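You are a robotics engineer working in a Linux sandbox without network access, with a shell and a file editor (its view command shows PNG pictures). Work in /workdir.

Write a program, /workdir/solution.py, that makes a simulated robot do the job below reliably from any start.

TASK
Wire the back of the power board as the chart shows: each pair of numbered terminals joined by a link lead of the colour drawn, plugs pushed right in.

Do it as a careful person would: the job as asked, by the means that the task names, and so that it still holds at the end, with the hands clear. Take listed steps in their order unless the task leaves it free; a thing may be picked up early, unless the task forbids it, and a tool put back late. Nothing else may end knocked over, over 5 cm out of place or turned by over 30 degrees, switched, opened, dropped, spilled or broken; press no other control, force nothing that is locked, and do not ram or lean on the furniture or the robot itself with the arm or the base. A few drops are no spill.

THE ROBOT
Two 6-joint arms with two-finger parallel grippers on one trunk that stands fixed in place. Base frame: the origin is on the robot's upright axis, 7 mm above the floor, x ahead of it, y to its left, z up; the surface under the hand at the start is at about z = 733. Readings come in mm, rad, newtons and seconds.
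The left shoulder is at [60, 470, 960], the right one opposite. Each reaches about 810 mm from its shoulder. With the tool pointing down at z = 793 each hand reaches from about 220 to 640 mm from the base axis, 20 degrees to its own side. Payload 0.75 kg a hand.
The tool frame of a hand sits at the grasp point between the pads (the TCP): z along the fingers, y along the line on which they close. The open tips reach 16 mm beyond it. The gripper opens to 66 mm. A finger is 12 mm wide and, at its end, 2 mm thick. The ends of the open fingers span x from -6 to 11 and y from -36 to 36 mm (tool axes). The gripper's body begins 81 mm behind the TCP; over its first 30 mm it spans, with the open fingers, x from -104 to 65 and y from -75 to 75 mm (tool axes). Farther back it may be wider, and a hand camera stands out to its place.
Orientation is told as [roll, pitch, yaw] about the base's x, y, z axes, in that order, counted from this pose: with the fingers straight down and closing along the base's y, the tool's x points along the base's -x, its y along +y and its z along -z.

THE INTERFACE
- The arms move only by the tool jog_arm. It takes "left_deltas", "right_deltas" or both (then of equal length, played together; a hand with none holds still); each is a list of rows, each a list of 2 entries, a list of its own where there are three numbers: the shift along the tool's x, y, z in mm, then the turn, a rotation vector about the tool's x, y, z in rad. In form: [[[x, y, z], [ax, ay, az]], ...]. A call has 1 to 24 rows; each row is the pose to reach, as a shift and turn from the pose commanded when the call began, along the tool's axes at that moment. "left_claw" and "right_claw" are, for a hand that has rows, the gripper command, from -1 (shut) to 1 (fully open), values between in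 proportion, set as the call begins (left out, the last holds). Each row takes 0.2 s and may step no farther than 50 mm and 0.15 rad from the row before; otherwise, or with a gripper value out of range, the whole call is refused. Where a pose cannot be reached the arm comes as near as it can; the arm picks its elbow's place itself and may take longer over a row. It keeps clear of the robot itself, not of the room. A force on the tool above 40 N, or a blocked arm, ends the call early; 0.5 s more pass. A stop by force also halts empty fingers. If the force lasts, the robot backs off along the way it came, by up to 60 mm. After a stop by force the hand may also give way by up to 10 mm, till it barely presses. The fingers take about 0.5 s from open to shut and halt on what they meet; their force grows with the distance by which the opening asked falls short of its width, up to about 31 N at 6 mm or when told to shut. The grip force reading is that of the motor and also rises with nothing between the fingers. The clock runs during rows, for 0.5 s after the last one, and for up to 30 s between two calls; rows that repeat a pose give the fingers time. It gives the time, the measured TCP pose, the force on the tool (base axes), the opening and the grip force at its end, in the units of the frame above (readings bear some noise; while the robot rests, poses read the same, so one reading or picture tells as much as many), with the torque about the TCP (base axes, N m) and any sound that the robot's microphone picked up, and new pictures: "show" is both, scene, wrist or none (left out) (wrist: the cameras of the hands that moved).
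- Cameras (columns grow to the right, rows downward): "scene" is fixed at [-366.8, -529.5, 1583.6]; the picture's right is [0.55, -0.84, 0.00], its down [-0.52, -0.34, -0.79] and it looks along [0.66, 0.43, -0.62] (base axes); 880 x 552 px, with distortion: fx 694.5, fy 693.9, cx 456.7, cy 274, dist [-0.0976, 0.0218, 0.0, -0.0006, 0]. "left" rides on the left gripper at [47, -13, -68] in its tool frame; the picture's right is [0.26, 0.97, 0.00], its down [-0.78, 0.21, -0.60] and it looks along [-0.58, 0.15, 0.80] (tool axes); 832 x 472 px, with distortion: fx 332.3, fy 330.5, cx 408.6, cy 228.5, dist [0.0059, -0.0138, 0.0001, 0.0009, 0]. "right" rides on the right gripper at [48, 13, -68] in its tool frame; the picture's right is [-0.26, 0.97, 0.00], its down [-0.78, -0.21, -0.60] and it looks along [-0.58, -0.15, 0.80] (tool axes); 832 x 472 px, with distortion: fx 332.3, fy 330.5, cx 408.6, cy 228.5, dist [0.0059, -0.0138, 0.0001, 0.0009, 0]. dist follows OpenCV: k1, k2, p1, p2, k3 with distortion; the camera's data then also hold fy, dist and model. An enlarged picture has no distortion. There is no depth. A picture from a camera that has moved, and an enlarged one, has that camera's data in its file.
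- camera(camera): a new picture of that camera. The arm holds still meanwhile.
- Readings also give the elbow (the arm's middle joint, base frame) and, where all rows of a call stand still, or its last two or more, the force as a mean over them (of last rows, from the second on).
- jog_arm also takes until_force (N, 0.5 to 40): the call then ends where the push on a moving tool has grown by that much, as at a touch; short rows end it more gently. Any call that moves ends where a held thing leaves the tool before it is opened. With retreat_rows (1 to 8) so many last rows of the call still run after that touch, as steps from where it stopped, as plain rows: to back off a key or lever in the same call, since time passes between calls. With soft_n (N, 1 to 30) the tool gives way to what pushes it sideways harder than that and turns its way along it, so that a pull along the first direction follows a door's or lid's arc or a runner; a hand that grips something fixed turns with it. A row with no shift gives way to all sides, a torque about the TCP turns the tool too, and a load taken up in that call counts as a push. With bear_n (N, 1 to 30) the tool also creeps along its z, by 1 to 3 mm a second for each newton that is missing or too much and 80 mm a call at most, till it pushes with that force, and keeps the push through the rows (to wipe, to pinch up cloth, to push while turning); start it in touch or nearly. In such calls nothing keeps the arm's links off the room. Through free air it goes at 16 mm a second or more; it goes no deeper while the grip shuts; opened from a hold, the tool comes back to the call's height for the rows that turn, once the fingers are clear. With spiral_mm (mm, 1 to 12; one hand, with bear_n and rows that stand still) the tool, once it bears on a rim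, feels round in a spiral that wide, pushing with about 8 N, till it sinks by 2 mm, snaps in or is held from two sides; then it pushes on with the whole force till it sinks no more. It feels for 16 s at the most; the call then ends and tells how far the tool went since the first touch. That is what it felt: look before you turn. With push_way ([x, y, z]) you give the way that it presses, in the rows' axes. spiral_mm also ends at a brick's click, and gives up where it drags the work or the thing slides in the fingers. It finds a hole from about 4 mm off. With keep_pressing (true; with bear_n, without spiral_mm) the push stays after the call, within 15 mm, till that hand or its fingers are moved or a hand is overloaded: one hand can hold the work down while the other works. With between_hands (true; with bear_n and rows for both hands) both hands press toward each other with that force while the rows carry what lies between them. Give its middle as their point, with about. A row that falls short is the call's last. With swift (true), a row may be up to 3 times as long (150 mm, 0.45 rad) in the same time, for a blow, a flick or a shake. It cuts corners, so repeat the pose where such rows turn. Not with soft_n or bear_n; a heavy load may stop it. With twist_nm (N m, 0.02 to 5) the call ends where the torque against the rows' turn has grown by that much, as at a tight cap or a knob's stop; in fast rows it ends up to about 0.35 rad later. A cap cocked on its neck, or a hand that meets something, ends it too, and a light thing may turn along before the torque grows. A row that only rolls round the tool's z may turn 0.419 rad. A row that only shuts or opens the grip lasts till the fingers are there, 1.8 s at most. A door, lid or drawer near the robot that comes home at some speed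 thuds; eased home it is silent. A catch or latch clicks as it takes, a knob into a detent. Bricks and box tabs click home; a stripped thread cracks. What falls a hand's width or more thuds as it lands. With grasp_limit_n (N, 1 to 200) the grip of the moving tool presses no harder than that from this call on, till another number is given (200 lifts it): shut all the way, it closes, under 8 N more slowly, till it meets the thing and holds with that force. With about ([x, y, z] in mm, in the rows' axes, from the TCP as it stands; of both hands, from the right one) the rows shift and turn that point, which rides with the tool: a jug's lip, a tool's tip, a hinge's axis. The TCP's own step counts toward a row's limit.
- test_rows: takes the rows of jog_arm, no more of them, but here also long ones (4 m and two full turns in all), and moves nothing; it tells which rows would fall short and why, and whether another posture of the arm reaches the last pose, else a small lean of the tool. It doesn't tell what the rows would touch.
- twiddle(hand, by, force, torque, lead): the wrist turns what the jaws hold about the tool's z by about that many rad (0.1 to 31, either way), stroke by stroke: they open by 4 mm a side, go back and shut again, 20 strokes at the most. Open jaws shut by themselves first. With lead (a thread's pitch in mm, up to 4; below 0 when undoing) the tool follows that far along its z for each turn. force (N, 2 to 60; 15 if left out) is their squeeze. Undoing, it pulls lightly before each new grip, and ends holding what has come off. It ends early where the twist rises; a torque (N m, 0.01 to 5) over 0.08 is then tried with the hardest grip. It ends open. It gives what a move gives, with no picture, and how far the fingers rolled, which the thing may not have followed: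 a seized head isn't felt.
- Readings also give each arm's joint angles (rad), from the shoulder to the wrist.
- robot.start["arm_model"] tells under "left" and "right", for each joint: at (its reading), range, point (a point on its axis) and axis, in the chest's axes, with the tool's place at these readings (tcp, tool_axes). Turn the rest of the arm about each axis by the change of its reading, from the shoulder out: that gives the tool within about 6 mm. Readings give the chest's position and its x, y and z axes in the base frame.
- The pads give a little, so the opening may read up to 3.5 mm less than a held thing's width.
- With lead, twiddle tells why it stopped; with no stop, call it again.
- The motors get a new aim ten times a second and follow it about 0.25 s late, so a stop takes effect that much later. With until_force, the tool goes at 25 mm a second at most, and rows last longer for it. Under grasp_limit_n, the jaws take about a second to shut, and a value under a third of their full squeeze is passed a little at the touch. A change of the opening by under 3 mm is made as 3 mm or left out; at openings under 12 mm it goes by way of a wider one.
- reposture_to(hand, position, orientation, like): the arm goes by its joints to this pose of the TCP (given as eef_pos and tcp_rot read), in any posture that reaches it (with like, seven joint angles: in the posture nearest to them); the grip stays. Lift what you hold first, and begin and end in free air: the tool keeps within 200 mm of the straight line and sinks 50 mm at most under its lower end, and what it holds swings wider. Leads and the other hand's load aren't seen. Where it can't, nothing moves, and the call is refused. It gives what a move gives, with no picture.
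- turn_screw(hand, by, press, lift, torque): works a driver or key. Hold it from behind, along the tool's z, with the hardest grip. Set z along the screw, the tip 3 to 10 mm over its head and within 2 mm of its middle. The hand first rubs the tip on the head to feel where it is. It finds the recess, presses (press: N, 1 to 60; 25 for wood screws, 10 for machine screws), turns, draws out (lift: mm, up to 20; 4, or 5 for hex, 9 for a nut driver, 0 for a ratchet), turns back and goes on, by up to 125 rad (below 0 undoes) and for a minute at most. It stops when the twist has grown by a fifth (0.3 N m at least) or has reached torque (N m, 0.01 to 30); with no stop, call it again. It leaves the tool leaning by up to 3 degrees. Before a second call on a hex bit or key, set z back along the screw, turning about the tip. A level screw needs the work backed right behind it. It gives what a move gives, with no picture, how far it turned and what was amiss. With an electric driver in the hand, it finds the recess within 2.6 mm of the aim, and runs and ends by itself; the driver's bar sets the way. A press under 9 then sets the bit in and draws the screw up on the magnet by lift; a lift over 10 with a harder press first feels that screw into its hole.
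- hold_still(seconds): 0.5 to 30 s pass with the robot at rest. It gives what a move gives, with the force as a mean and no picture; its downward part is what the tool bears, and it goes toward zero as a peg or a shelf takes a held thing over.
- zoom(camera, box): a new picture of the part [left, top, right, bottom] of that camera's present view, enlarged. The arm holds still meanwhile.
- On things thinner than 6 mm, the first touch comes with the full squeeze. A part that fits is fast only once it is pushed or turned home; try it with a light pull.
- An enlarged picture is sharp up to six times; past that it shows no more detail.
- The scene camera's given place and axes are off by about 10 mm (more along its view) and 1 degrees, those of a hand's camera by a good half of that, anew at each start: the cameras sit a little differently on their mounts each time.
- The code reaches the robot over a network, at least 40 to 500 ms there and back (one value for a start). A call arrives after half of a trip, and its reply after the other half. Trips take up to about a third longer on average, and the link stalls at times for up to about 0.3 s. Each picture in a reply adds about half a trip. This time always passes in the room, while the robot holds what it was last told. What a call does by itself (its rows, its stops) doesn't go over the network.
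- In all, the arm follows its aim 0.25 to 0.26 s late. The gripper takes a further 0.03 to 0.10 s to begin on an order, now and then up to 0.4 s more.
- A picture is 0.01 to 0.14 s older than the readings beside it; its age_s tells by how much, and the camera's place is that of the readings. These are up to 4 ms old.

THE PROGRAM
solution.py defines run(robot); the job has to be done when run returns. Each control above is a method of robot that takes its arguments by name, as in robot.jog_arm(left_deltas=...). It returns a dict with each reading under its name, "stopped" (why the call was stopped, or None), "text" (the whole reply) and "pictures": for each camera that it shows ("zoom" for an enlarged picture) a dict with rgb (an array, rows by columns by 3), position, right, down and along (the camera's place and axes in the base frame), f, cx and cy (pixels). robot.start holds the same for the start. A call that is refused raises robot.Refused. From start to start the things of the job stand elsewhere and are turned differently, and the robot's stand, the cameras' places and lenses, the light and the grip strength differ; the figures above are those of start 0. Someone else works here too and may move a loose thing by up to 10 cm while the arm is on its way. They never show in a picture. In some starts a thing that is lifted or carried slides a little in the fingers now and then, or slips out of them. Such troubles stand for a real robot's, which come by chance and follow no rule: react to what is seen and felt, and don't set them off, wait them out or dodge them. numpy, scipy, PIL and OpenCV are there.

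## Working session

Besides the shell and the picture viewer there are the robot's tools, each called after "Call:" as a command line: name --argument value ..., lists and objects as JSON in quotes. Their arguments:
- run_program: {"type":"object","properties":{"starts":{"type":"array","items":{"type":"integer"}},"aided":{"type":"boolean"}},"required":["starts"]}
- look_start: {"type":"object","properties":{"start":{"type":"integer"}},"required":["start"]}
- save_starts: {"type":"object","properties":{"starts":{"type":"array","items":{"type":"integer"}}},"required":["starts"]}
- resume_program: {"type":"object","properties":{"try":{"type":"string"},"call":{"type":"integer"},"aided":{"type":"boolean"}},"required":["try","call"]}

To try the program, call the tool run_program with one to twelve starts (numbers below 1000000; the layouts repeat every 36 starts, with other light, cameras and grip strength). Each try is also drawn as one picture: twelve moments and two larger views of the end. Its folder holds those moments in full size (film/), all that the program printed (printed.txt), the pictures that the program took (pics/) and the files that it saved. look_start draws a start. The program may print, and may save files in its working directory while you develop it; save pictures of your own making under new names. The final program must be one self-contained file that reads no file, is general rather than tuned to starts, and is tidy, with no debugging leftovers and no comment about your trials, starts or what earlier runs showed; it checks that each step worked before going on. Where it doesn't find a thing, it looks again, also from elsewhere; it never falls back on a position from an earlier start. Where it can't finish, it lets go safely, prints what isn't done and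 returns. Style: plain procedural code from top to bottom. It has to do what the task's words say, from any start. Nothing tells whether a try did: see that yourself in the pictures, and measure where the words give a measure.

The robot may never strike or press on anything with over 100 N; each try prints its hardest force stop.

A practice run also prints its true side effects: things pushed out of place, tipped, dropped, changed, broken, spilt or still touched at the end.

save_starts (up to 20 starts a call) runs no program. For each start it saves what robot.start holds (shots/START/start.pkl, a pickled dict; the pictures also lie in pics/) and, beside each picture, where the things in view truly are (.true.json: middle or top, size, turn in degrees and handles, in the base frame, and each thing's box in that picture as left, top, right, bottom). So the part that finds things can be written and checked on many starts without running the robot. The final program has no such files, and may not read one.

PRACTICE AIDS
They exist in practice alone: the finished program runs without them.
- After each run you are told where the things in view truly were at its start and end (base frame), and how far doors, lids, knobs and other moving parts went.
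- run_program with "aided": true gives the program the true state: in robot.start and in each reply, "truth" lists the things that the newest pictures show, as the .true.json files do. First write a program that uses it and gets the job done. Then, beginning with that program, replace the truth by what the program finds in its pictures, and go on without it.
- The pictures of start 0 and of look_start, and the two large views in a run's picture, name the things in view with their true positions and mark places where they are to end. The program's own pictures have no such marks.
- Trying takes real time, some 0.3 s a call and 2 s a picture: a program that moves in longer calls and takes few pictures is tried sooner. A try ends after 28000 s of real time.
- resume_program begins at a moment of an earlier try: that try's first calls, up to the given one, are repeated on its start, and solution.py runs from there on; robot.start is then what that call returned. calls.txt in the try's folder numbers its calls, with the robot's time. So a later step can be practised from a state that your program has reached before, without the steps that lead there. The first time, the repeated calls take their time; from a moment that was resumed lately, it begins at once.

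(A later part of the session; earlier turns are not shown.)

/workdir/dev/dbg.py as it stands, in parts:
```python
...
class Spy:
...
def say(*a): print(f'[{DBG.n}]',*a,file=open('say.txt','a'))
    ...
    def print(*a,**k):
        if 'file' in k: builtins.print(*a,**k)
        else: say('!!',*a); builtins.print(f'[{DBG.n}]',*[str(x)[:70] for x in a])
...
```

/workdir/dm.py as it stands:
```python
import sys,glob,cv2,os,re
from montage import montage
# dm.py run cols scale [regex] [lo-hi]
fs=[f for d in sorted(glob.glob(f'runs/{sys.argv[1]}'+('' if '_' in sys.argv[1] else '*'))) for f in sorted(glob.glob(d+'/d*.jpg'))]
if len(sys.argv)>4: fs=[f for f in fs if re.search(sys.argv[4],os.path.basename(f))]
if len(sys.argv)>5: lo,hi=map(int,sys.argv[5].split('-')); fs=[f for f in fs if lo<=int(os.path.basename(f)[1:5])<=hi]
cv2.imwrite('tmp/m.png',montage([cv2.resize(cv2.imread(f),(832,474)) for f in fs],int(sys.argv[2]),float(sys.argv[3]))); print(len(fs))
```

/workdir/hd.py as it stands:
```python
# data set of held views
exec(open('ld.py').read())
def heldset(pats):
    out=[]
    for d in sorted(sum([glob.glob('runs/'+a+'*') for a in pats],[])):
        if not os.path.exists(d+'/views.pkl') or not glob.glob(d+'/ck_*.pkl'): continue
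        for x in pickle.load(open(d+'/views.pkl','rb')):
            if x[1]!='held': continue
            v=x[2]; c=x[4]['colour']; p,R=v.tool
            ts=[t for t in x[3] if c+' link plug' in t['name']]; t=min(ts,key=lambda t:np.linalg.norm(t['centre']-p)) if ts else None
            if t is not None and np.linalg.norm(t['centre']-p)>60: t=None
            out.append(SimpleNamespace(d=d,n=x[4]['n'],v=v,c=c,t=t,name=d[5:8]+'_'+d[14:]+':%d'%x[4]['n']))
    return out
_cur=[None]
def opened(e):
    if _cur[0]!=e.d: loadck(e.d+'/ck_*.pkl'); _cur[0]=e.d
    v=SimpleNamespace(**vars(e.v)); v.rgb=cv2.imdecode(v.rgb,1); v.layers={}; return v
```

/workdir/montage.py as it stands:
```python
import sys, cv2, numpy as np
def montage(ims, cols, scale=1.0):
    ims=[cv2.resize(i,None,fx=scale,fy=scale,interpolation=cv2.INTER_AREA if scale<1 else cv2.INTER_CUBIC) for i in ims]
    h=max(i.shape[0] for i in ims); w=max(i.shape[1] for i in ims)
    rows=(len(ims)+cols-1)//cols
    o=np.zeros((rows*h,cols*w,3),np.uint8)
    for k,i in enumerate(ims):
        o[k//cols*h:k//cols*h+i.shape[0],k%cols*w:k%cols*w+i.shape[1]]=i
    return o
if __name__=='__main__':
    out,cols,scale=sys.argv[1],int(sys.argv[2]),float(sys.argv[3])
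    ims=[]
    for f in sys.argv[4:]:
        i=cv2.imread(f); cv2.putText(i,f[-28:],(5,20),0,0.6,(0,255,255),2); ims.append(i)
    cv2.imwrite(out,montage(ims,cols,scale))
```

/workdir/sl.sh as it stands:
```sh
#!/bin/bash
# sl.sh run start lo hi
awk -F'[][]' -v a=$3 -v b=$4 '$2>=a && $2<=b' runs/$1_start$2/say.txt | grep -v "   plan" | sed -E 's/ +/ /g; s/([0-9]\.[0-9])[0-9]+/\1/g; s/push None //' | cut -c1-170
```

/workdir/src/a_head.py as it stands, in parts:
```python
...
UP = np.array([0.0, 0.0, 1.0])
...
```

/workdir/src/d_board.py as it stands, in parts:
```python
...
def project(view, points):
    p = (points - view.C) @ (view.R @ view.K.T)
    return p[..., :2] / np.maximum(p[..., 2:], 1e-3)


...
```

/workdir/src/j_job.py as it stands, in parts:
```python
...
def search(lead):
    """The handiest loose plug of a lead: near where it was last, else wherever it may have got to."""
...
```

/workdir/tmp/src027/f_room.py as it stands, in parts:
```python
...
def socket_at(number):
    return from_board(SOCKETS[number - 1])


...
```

View /workdir/tmp/m.png

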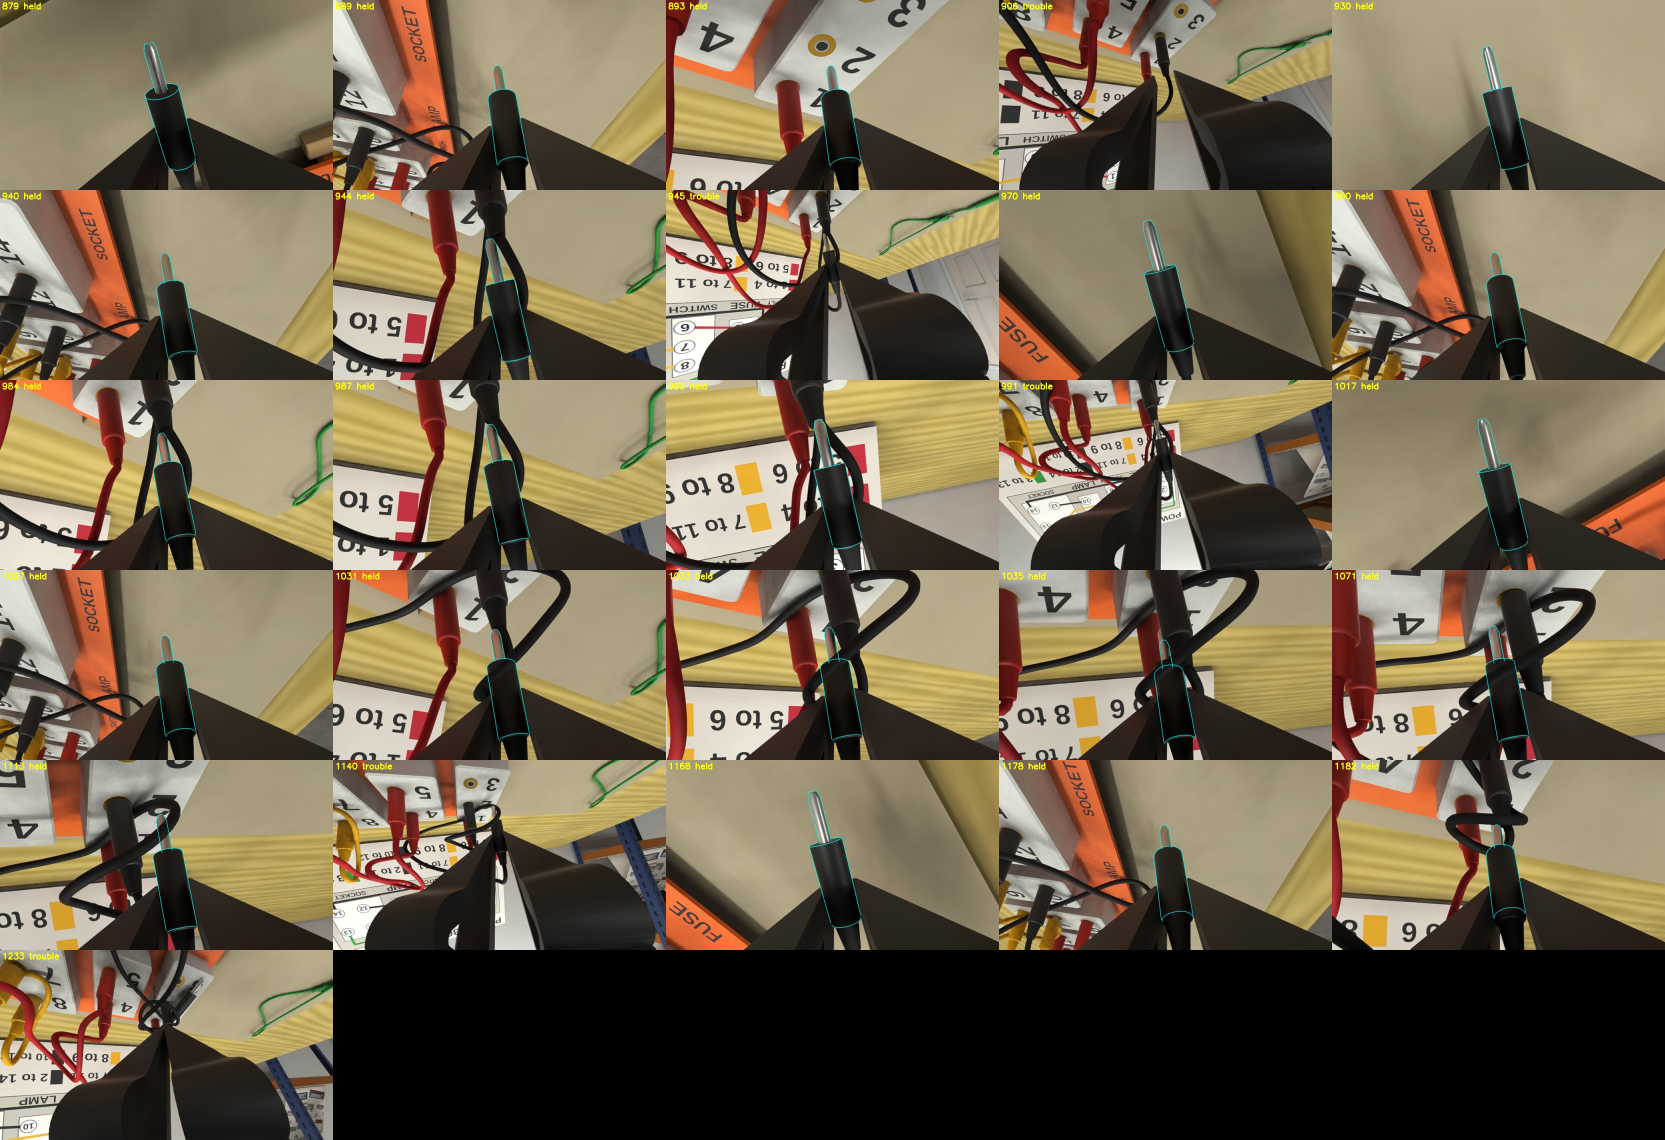

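```bash
cd /workdir && ./sl.sh 031 2 893 906 | cut -c1-130; ./sl.sh 031 10 183 194 | cut -c1-130; ./sl.sh 031 10 1090 1115 | grep -v " at "| cut -c1-150; grep -h SEATED runs/031_start2/say.txt | cut -c1-70 | tr '\n' ' '; echo; grep -h SEATED runs/031_start10/say.txt | cut -c1-70| tr '\n' ' '; grep -n -i "stop" runs/031_start*/calls.txt | cut -c1-200 | head; head -5 runs/031_start2/calls.txt | cut -c1-200
```

```text
[893] held angle 29 y 0.0 out 18.5 tip [17.5 -0.2 39.3] s56 w 8.0 world y-12 t1 truth[523.0, -10.0, 820.0] y-132.0 t0
[893] ring 2 [-0.9 -0.5 0. ]
[894] at [ -2.4 117.9 12.7] miss [-0.3 -1.5 0.1] F [7.6, 9.0, -1.7] w 8.0
[895] at [ -2.0 119.7 6.3] miss [0.3 0.1 0.8 ] push [0. 0. 0.] F [-5.8, -6.8, 2.0] w 8.0
[896] at [ -1.0 120.7 6.4] miss [1.5 0.9 3.4] push [0. 0. 0.] F [-4.3, -4.9, 7.4] w 8.0
[897] at [ -0.6 119.6 8.8] miss [ 0.0 -1.1 -1.6] push [0. 0. 0.] F [-1.5, -1.5, -0.7] w 8.0
[898] at [ 3.1 126.0 8.9] miss [ 0.4 0.7 -0.4] F [-7.8, -7.3, 0.2] w 8.0
[899] at [ 3.4 125.8 2.9 ] miss [ 0.7 0.4 -0.0] push [-0. -0. -1.5] F [-3.2, -3.5, 4.4] w 8.0
[900] at [ 3.6 125.9 2.1] miss [0.1 0.0 1.7] push [-0. -0. -4.] F [-4.8, -5.3, 7.8] w 8.0
[901] at [ 3.6 125.7 -2.1] miss [ 0.2 -0.1 -1.8] push [-0. -0. -8.] F [0.6, 0.2, 13.8] w 8.0
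[902] at [ 3.5 125.8 -2.1] miss [-0.1 0.1 0.0] push [0. 0. 0.] F [3.8, 2.8, 4.3] w 8.0
[904] at [ -0.1 121.3 7.9 ] miss [-3.1 -2.4 -5.4] F [1.9, 2.4, -3.9] w 15.0
[905] at [ 6.1 126.6 18.4] miss [3.9 1.6 5.1] F [-1.0, 0.3, -2.4] w 15.0
[905] !! Socket 2: something is in the right hand's way
[183] confirm yellow [ 42.9 577.4 -47.1] [-0.9 0.1 -0.0] s52 t89 moved [-1.7 1.4 -0.3] truth d[-9, 5, 0] t90
[184] confirm yellow [ 42.0 566.9 -47.9 ] [-1. 0.0 -0.0] s51 t90 moved [-1.7 -1.1 -1.1] truth d[-8, 4, 1] t90
[184] survey left yellow [ 55. 572. -47.] [([43, 577], 0.5), ([42, 567], 0.5)]
[184] chosen [ 43. 577. -47.] left
[185] at [ 31.5 592.7 7.2] miss [-1.1 1.7 0.7] F [2.0, 1.4, 2.7] w 33.7
[187] at [ 27.4 546.7 -14.4] miss [ 0.8 -2.5 -0.8] F [10.4, 3.5, -2.8] w 33.7
[188] inspect yellow [ 43.3 577.2 -46.9] [-0.9 0.1 -0. ] s49 t90 moved [ 0.3 -0.1 0.1] truth d[-9, -5, 0] t90
[189] at [ 26.6 550.5 -51.6] miss [-0.4 1.0 0.6] F [1.7, 1.1, 2.0] w 20.0
[190] at [ 27.0 550.2 -52.4] miss [-0.0 0.8 0.8] F [1.9, 0.6, 2.2] w 20.0
[191] at [ 27.5 548.9 -61.9] miss [ 0.5 -0.4 5.4 ] push [0. 0. 0.] F [-10.0, -3.3, 12.1] w 20.0
[192] at [ 27.3 548.9 -62.0] miss [-0.2 -0.0 -0.1 ] push [0. 0. 0.] F [0.7, 0.0, 4.4] w 20.0
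[193] !! Socket 8: the left hand lost its plug
[1097] held angle 36 y -0.5 out 17.4 tip [19.5 -0.4 37.3] s80 w 8.1 world y-92 t19 truth[418.0, -46.0, 821.0] y144.0 t19
[1097] swivel to 8 ()
[1106] held angle 24 y -0.7 out 17.6 tip [14.0 -0.5 40.2] s63 w 8.1 world y-62 t18 truth[418.0, -49.0, 822.0] y130.0 t18
[1110] held angle 28 y 0.2 out 18.4 tip [15.5 -0.1 40.6] s78 w 8.1 world y-252 t4 truth[542.0, -44.0, 830.0] y65.0 t4
[1112] held angle 24 y -0.4 out 19.1 tip [14.4 -0.4 41.7 ] s55 w 8.1 world y-68 t3 truth[540.0, -43.0, 831.0] y60.0 t1
[1114] held angle 28 y 0.1 out 18.4 tip [15.5 -0.1 40.5] s74 w 8.1 world y-236 t3 truth[541.0, -45.0, 832.0] y71.0 t4
[1114] !! Socket 13: a plug would not stay upright
[121] SEATED gap 1.4 [] [259] SEATED gap -1.3 [] [321] SEATED gap 0.1 [([514.0, -163.0, 794.0], 1)] [380] SEATED gap 0.6 [([534.0, -115.0, 794.0], 1)] [469] SEATED gap 0.1 [([510.0, -218.0, 794.0], 0)] [568] SEATED gap 1.6 [([508.0, -110.0, 797.0], 1)] [666] SEATED gap 0.5 [([483.0, -105.0, 794.0], 0)] [721] SEATED gap -0.1 [([503.0, -56.0, 794.0], 0)] [781] SEATED gap 0.2 [] [835] SEATED gap 0.8 [] [1349] SEATED gap -1.1 [([502.0, -3.0, 794.0], 1)] [1426] SEATED gap 0.5 [([506.0, -250.0, 794.0], 2)] 
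[123] SEATED gap -0.2 [([538.0, 204.0, 804.0], 0)] [178] SEATED gap -0.9 [([529.0, 153.0, 804.0], 0)] [258] SEATED gap 0.4 [([543.0, 100.0, 804.0], 0)] [313] SEATED gap 0.2 [([534.0, 46.0, 804.0], 0)] [407] SEATED gap -0.5 [([517.0, 98.0, 804.0], 1)] [477] SEATED gap 0.0 [([542.0, -9.0, 804.0], 0)] [568] SEATED gap 0.5 [] [626] SEATED gap 0.2 [] [692] SEATED gap 1.1 [([503.0, 45.0, 804.0], 0)] [936] SEATED gap -0.0 [] [993] SEATED gap -0.3 [] [1052] SEATED gap -0.6 [([485.0, 201.0, 804.0], 0)] [1178] SEATED gap -0.9 [([542.0, -45.0, 804.0], 0)] 1 3.1 s jog_arm
2 5.5 s jog_arm
3 5.5 s zoom
4 7.8 s jog_arm
5 7.9 s zoom
```

```bash
cd /workdir && ./sl.sh 031 2 535 568 | cut -c1-130; python3 dm.py 031_start2 2 1 'held|seated|board' 530-572
```

```text
[535] at [-0.6 19.7 8.6 ] miss [-1.1 -0.1 -0.0] push [ 3. 0. -24.5] F [-2.3, 0.5, 28.3] w 5.0
[536] at [-1.0 19.6 8.4] miss [-1.5 -0.1 -0.1] push [ -3. 0. -26.7] F [1.0, -2.0, 32.8] w 5.0
[537] at [-1.2 19.6 8.4] miss [-1.7 -0.1 -0.0] push [ 0. 3. -26.3] F [-4.7, -6.2, 31.2] w 5.0
[538] at [-1.1 18.7 8.2] miss [-1.7 -1.0 -0.2] push [ 0. -3. -26.7] F [-6.5, -2.5, 30.8] w 5.0
[539] at [-1.1 18.7 8.2] miss [-1.7 -1.0 -0.0] push [ 0. 0. -29.5] F [-7.6, -6.9, 32.8] w 5.0
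[540] at [-0.6 19.4 10.0] miss [0.6 0.5 1.8] push [0. 0. 0.] F [-2.9, -1.9, 1.0] w 5.0
[542] at [ 0.1 21.9 12.3] miss [0.0 1.8 1.7] F [-3.7, -3.2, -0.6] w 15.2
[543] at [ 1.0 20.4 11.0] miss [0.6 0.2 0.4] F [0.3, 1.2, -0.5] w 15.2
[545] at [ 0.5 19.3 10.2 ] miss [-0.0 -0.7 -0.7] push [ 0. 0. -12.] F [-1.3, -0.8, 16.7] w 5.2
[546] at [ 0.3 19.0 8.4 ] miss [-0.3 -1.0 -1.8] push [ 0. 0. -19.1] F [3.1, 2.5, 20.3] w 5.2
[547] at [ 0.5 19.1 8.2] miss [-0.0 -1. -0.1] push [ 0. 0. -26.1] F [1.0, 0.5, 32.4] w 5.2
[548] at [ 0.7 19.1 8.2 ] miss [ 0.1 -1.0 -0.0] push [ 5. 0. -27.1] F [-4.8, -0.8, 34.2] w 5.2
[549] at [-0.1 19.3 8.2 ] miss [-0.6 -0.6 -0.0] push [ -5. 0. -25.8] F [0.8, -3.3, 31.2] w 5.0
[550] at [-0.3 19.5 8.2 ] miss [-0.8 -0.4 -0.0] push [ 0. 5. -26.3] F [-2.0, -6.9, 28.3] w 5.0
[551] at [ 0.2 18.8 8.2 ] miss [-0.3 -1.1 -0.0] push [ 0. -5. -28.5] F [-3.0, 1.1, 32.1] w 5.2
[552] at [ 0.4 18.7 8. ] miss [-0.2 -1.3 -0.2] push [ 0. 0. -30.4] F [-0.7, -0.6, 36.8] w 5.2
[553] at [ 0.1 19.2 9.8] miss [-0.1 0.6 1.8] push [0. 0. 0.] F [-1.4, -1.9, -0.5] w 5.2
[555] at [ 0.2 19.9 11.6] miss [-0.2 -0.1 0.7] F [-4.7, -2.9, -1.2] w 15.2
[557] at [ 0.6 20.0 11.8] miss [ 0.2 -0.0 -0.2] push [ 0. 0. -12.] F [4.5, 2.8, 16.9] w 4.8
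[558] at [ 0.3 19.4 11.0] miss [-0.2 -0.6 -0.7] push [ 0. 0. -19.0] F [5.3, 4.7, 25.2] w 4.8
[559] at [ 0.1 19.2 10.5] miss [-0.4 -0.8 -0.4] push [ 0. 0. -24.1] F [4.6, 3.2, 29.3] w 4.8
[560] at [ 0.6 19.1 10.4] miss [ 0.0 -1.0 -0.0] push [ 7. 0. -26.9] F [-4.1, 3.1, 28.7] w 4.8
[561] at [-0.7 19.1 10.1] miss [-1.3 -0.7 -0.3 ] push [ -7. 0. -28.9] F [5.3, -3.1, 30.7] w 4.8
[562] at [-0.5 19.6 10.0] miss [-1.0 -0.3 -0.0] push [ 0. 7. -29.7] F [0.5, -5.9, 30.4] w 4.8
[563] at [ 0.1 19.0 9.9] miss [-0.4 -1. -0.1] push [ 0. -7. -30.6] F [0.8, 8.6, 31.8] w 4.8
[564] at [-0.1 19.3 9.6] miss [-0.6 -0.6 -0.2] push [ 0. 0. -32.8] F [4.1, 3.7, 36.5] w 4.8
[565] at [-0.9 19.7 9.6] miss [-0.8 0.5 0.0] push [0. 0. 0.] F [5.7, 3.8, 1.7] w 4.8
[567] at [-9.0 14.1 51.3] miss [ 1.3 -0.7 0.1] F [6.3, 5.0, -1.9] w 15.8
[568] SEATED gap 1.6 [([508.0, -110.0, 797.0], 1)]
2
```

View /workdir/tmp/m.png

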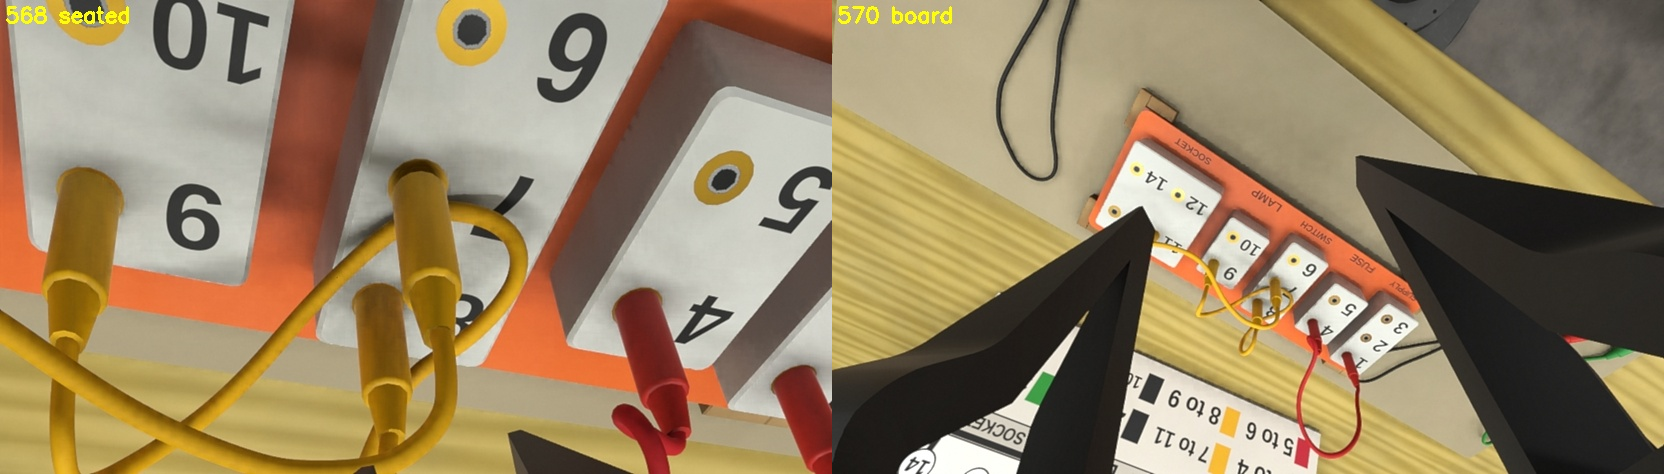

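```bash
cd /workdir && ./sl.sh 031 2 469 534 | cut -c1-130 | awk -F'[][]' '$2>500 || !/ at /'; python3 dm.py 031_start2 3 0.7 'held|seated|survey' 469-530
```

```text
[469] SEATED gap 0.1 [([510.0, -218.0, 794.0], 0)]
[469] === FIT yellow 7 right
[472] confirm yellow [-84.8 -71.1 -31.5] [-0.6 0.4 -0.6] s92 t52 moved [-3.2 -0.7 2.8] truth d[-5, 3, 0] t55
[472] survey right yellow [-125. -60. -35.] [([-85, -71], 0.9)]
[472] chosen [-85. -71. -32.] right
[476] inspect yellow [-85.8 -71.3 -30.2] [-0.7 0.4 -0.5] s87 t56 moved [-0.9 0.0 1.2] truth d[-5, 3, -1] t55
[483] picked False w 8.0
[483] stage
[488] === FIT yellow 7 right
[491] confirm yellow [-112.2 -83.1 -35.3] [-0.9 0.1 -0.3] s88 t68 moved [-0.4 -0.2 -0.6] truth d[-6, 3, 0] t71
[491] survey right yellow [-125. -92. -35.] [([-112, -83], 0.8)]
[491] chosen [-112. -83. -35.] right
[495] inspect yellow [-112.3 -83.5 -35.5] [-0.9 0.1 -0.3] s96 t70 moved [-0.1 -0.4 -0.2] truth d[-6, 3, 1] t71
[502] at [-95.4 -76.5 -5.7] miss [0.3 0.7 0.6] F [0.6, 0.2, -3.9] w 8.0
[502] picked True w 8.0
[503] held angle 65 y -0.3 out 15.6 tip [30.0 -0.3 21.8] s55 w 8.0 world y79 t65 truth[399.0, -188.0, 802.0] y-110.0 t71
[503] swivel to 13 ()
[505] at [-91.8 -93.1 -12.0] miss [-0.3 -0.3 1.6] F [-2.7, -1.3, 2.7] w 8.0
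[506] at [-68.6 -92.1 -24.3] miss [-0.5 0.0 0.7] F [-4.2, -1.3, 0.9] w 8.0
[507] at [-65.2 -91.7 -31.7] miss [ 0.5 -0.1 1.0] F [-3.6, -0.5, 3.3] w 8.0
[509] at [ -65.0 -114.3 -29.5] miss [-2.9 8.4 1.9] push [0. 0. 0.] F [0.2, 3.5, -1.6] w 8.6
[511] at [ -65.1 -110.3 -29.4] miss [0.5 1. 0.2] push [0. 0. 0.] F [-2.0, -1.4, 2.6] w 8.0
[512] at [ -91.9 -109.9 13.7] miss [1.7 2.3 0.2 ] F [3.9, 1.3, -3.7] w 8.0
[513] held angle 22 y 0.0 out 15.1 tip [15.2 -0.1 36.7] s82 w 8.0 world y-68 t18 truth[390.0, -229.0, 817.0] y-42.0 t18
[514] at [-71.3 21.5 51.3] miss [-0.7 -1.1 1.2] F [-4.1, -5.3, 0.2] w 8.0
[515] at [ 5.3 19.3 41.9] miss [ 1.2 -3.7 -1.6] F [-0.4, 0.1, 2.0] w 8.0
[516] at [ 2.2 20.8 13.2] miss [-1.5 -1.6 -2.3] F [0.7, 1.2, 1.9] w 8.0
[517] held angle 22 y 0.2 out 15.0 tip [15.4 -0.1 36.4] s62 w 8.0 world y-228 t0 truth[507.0, -111.0, 818.0] y-110.0 t1
[517] ring 7 [-0.5 -0.8 0. ]
[518] at [-3.7 18. 6.5] miss [-1.5 -0.2 -1.9 ] F [7.8, 5.5, -3.7] w 8.0
[519] at [-4.1 17.8 2.5] miss [-2.0 -0.3 1.1 ] push [0. 0. 0.] F [-5.8, -4.4, 5.1] w 8.0
[520] at [-2.1 19.8 2.8 ] miss [0.3 1.2 3.8] push [0. 0. 0.] F [-5.5, -5.5, 4.6] w 8.0
[521] at [-1.8 19.5 7.2] miss [ 0.2 -0.3 0.4] push [0. 0. 0.] F [1.3, -0.5, -3.9] w 8.0
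[522] at [ 2.8 21.6 6.8] miss [-1.0 -0.3 1.0] F [-5.9, -5.6, 1.2] w 8.0
[523] at [ 3.5 22.0 -1.2] miss [-0.3 -0.0 -0.5] push [-0. -0. -1.5] F [-1.6, -1.1, 4.6] w 8.0
[524] at [ 3.8 22.1 -4.2] miss [ 0.3 0.0 -0.4] push [-0. -0. -4.] F [1.0, 0.4, 7.1] w 8.0
[525] at [ 3.7 22.0 -7.1] miss [ 0.1 0.0 -0.3] push [-0. -0. -8.] F [0.1, 0.5, 12.4] w 8.0
[526] at [ 3.7 22.1 -7.2] miss [-0. 0.1 -0.1] push [0. 0. 0.] F [3.1, 2.9, 4.2] w 8.0
[528] at [-1.5 20.7 8.6] miss [-1.8 0.9 -2.4] F [6.3, 4.9, -3.4] w 15.0
[529] at [-0.6 21.1 11.5 ] miss [-0.8 1.2 0.4] F [1.8, 1.4, -3.7] w 14.8
[530] at [ 0.0 20.6 10.5] miss [-0.2 0.5 -0.5] F [5.7, 6.1, -2.8] w 14.8
[532] at [-0.4 19.3 8.9 ] miss [-0.9 -0.5 -1.2] push [ 0. 0. -12.] F [-1.8, -0.6, 18.6] w 5.0
[533] at [-0.6 19.4 8.9 ] miss [-1.1 -0.4 -0.0] push [ 0. 0. -18.0] F [-0.7, -0.1, 24.7] w 5.0
[534] at [-0.8 19.8 8.6 ] miss [-1.3 -0.0 -0.3] push [ 0. 0. -23.4] F [-2.3, -2.1, 32.1] w 5.0
6
```

View /workdir/tmp/m.png

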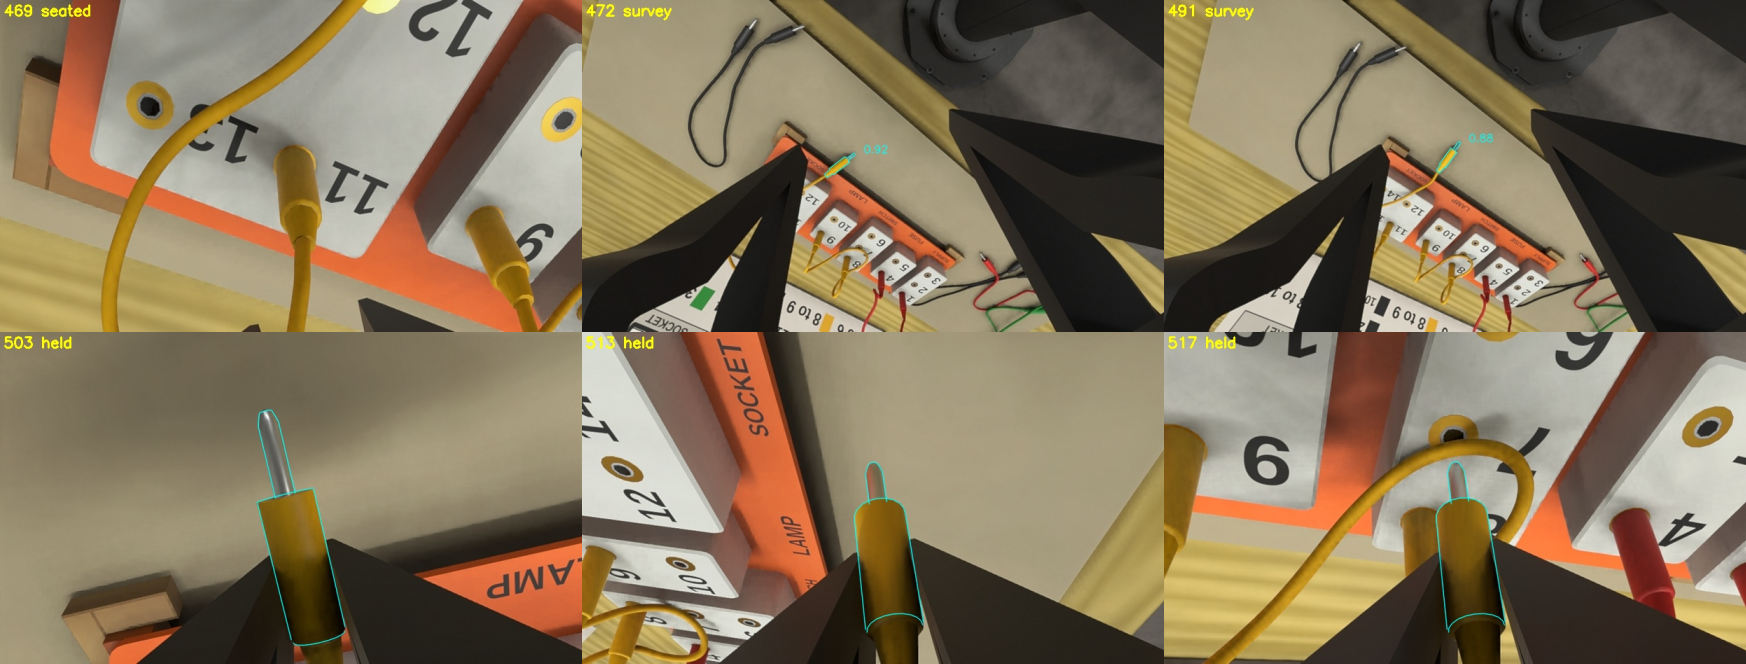

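```bash
cd /workdir && cat > t43.py <<'EOF'
exec(open('hd.py').read())
import re
S=heldset(sys.argv[1].split(',')); ims=[]; seen=set()
for e in S:
    m=re.search(r'\[%d\] ring (\d+) (.*)'%e.n,open(e.d+'/say.txt').read())
    if not m or (e.d,m.group(1)) in seen: continue
    seen.add((e.d,m.group(1))); v=opened(e); n=int(m.group(1)); u=project(v,socket_at(n)+3*UP)
    im=cv2.getRectSubPix(v.rgb,(200,200),tuple(map(float,u))); cv2.putText(im,e.name[1:].split(':')[0]+' %d'%n,(3,20),0,.7,(0,0,255),2); ims.append(im[...,::-1])
cv2.imwrite('tmp/m.png',montage(ims,15,.55)); print(len(ims))
EOF
OMP_NUM_THREADS=1 python3 t43.py 027,031
```

```text
105
```

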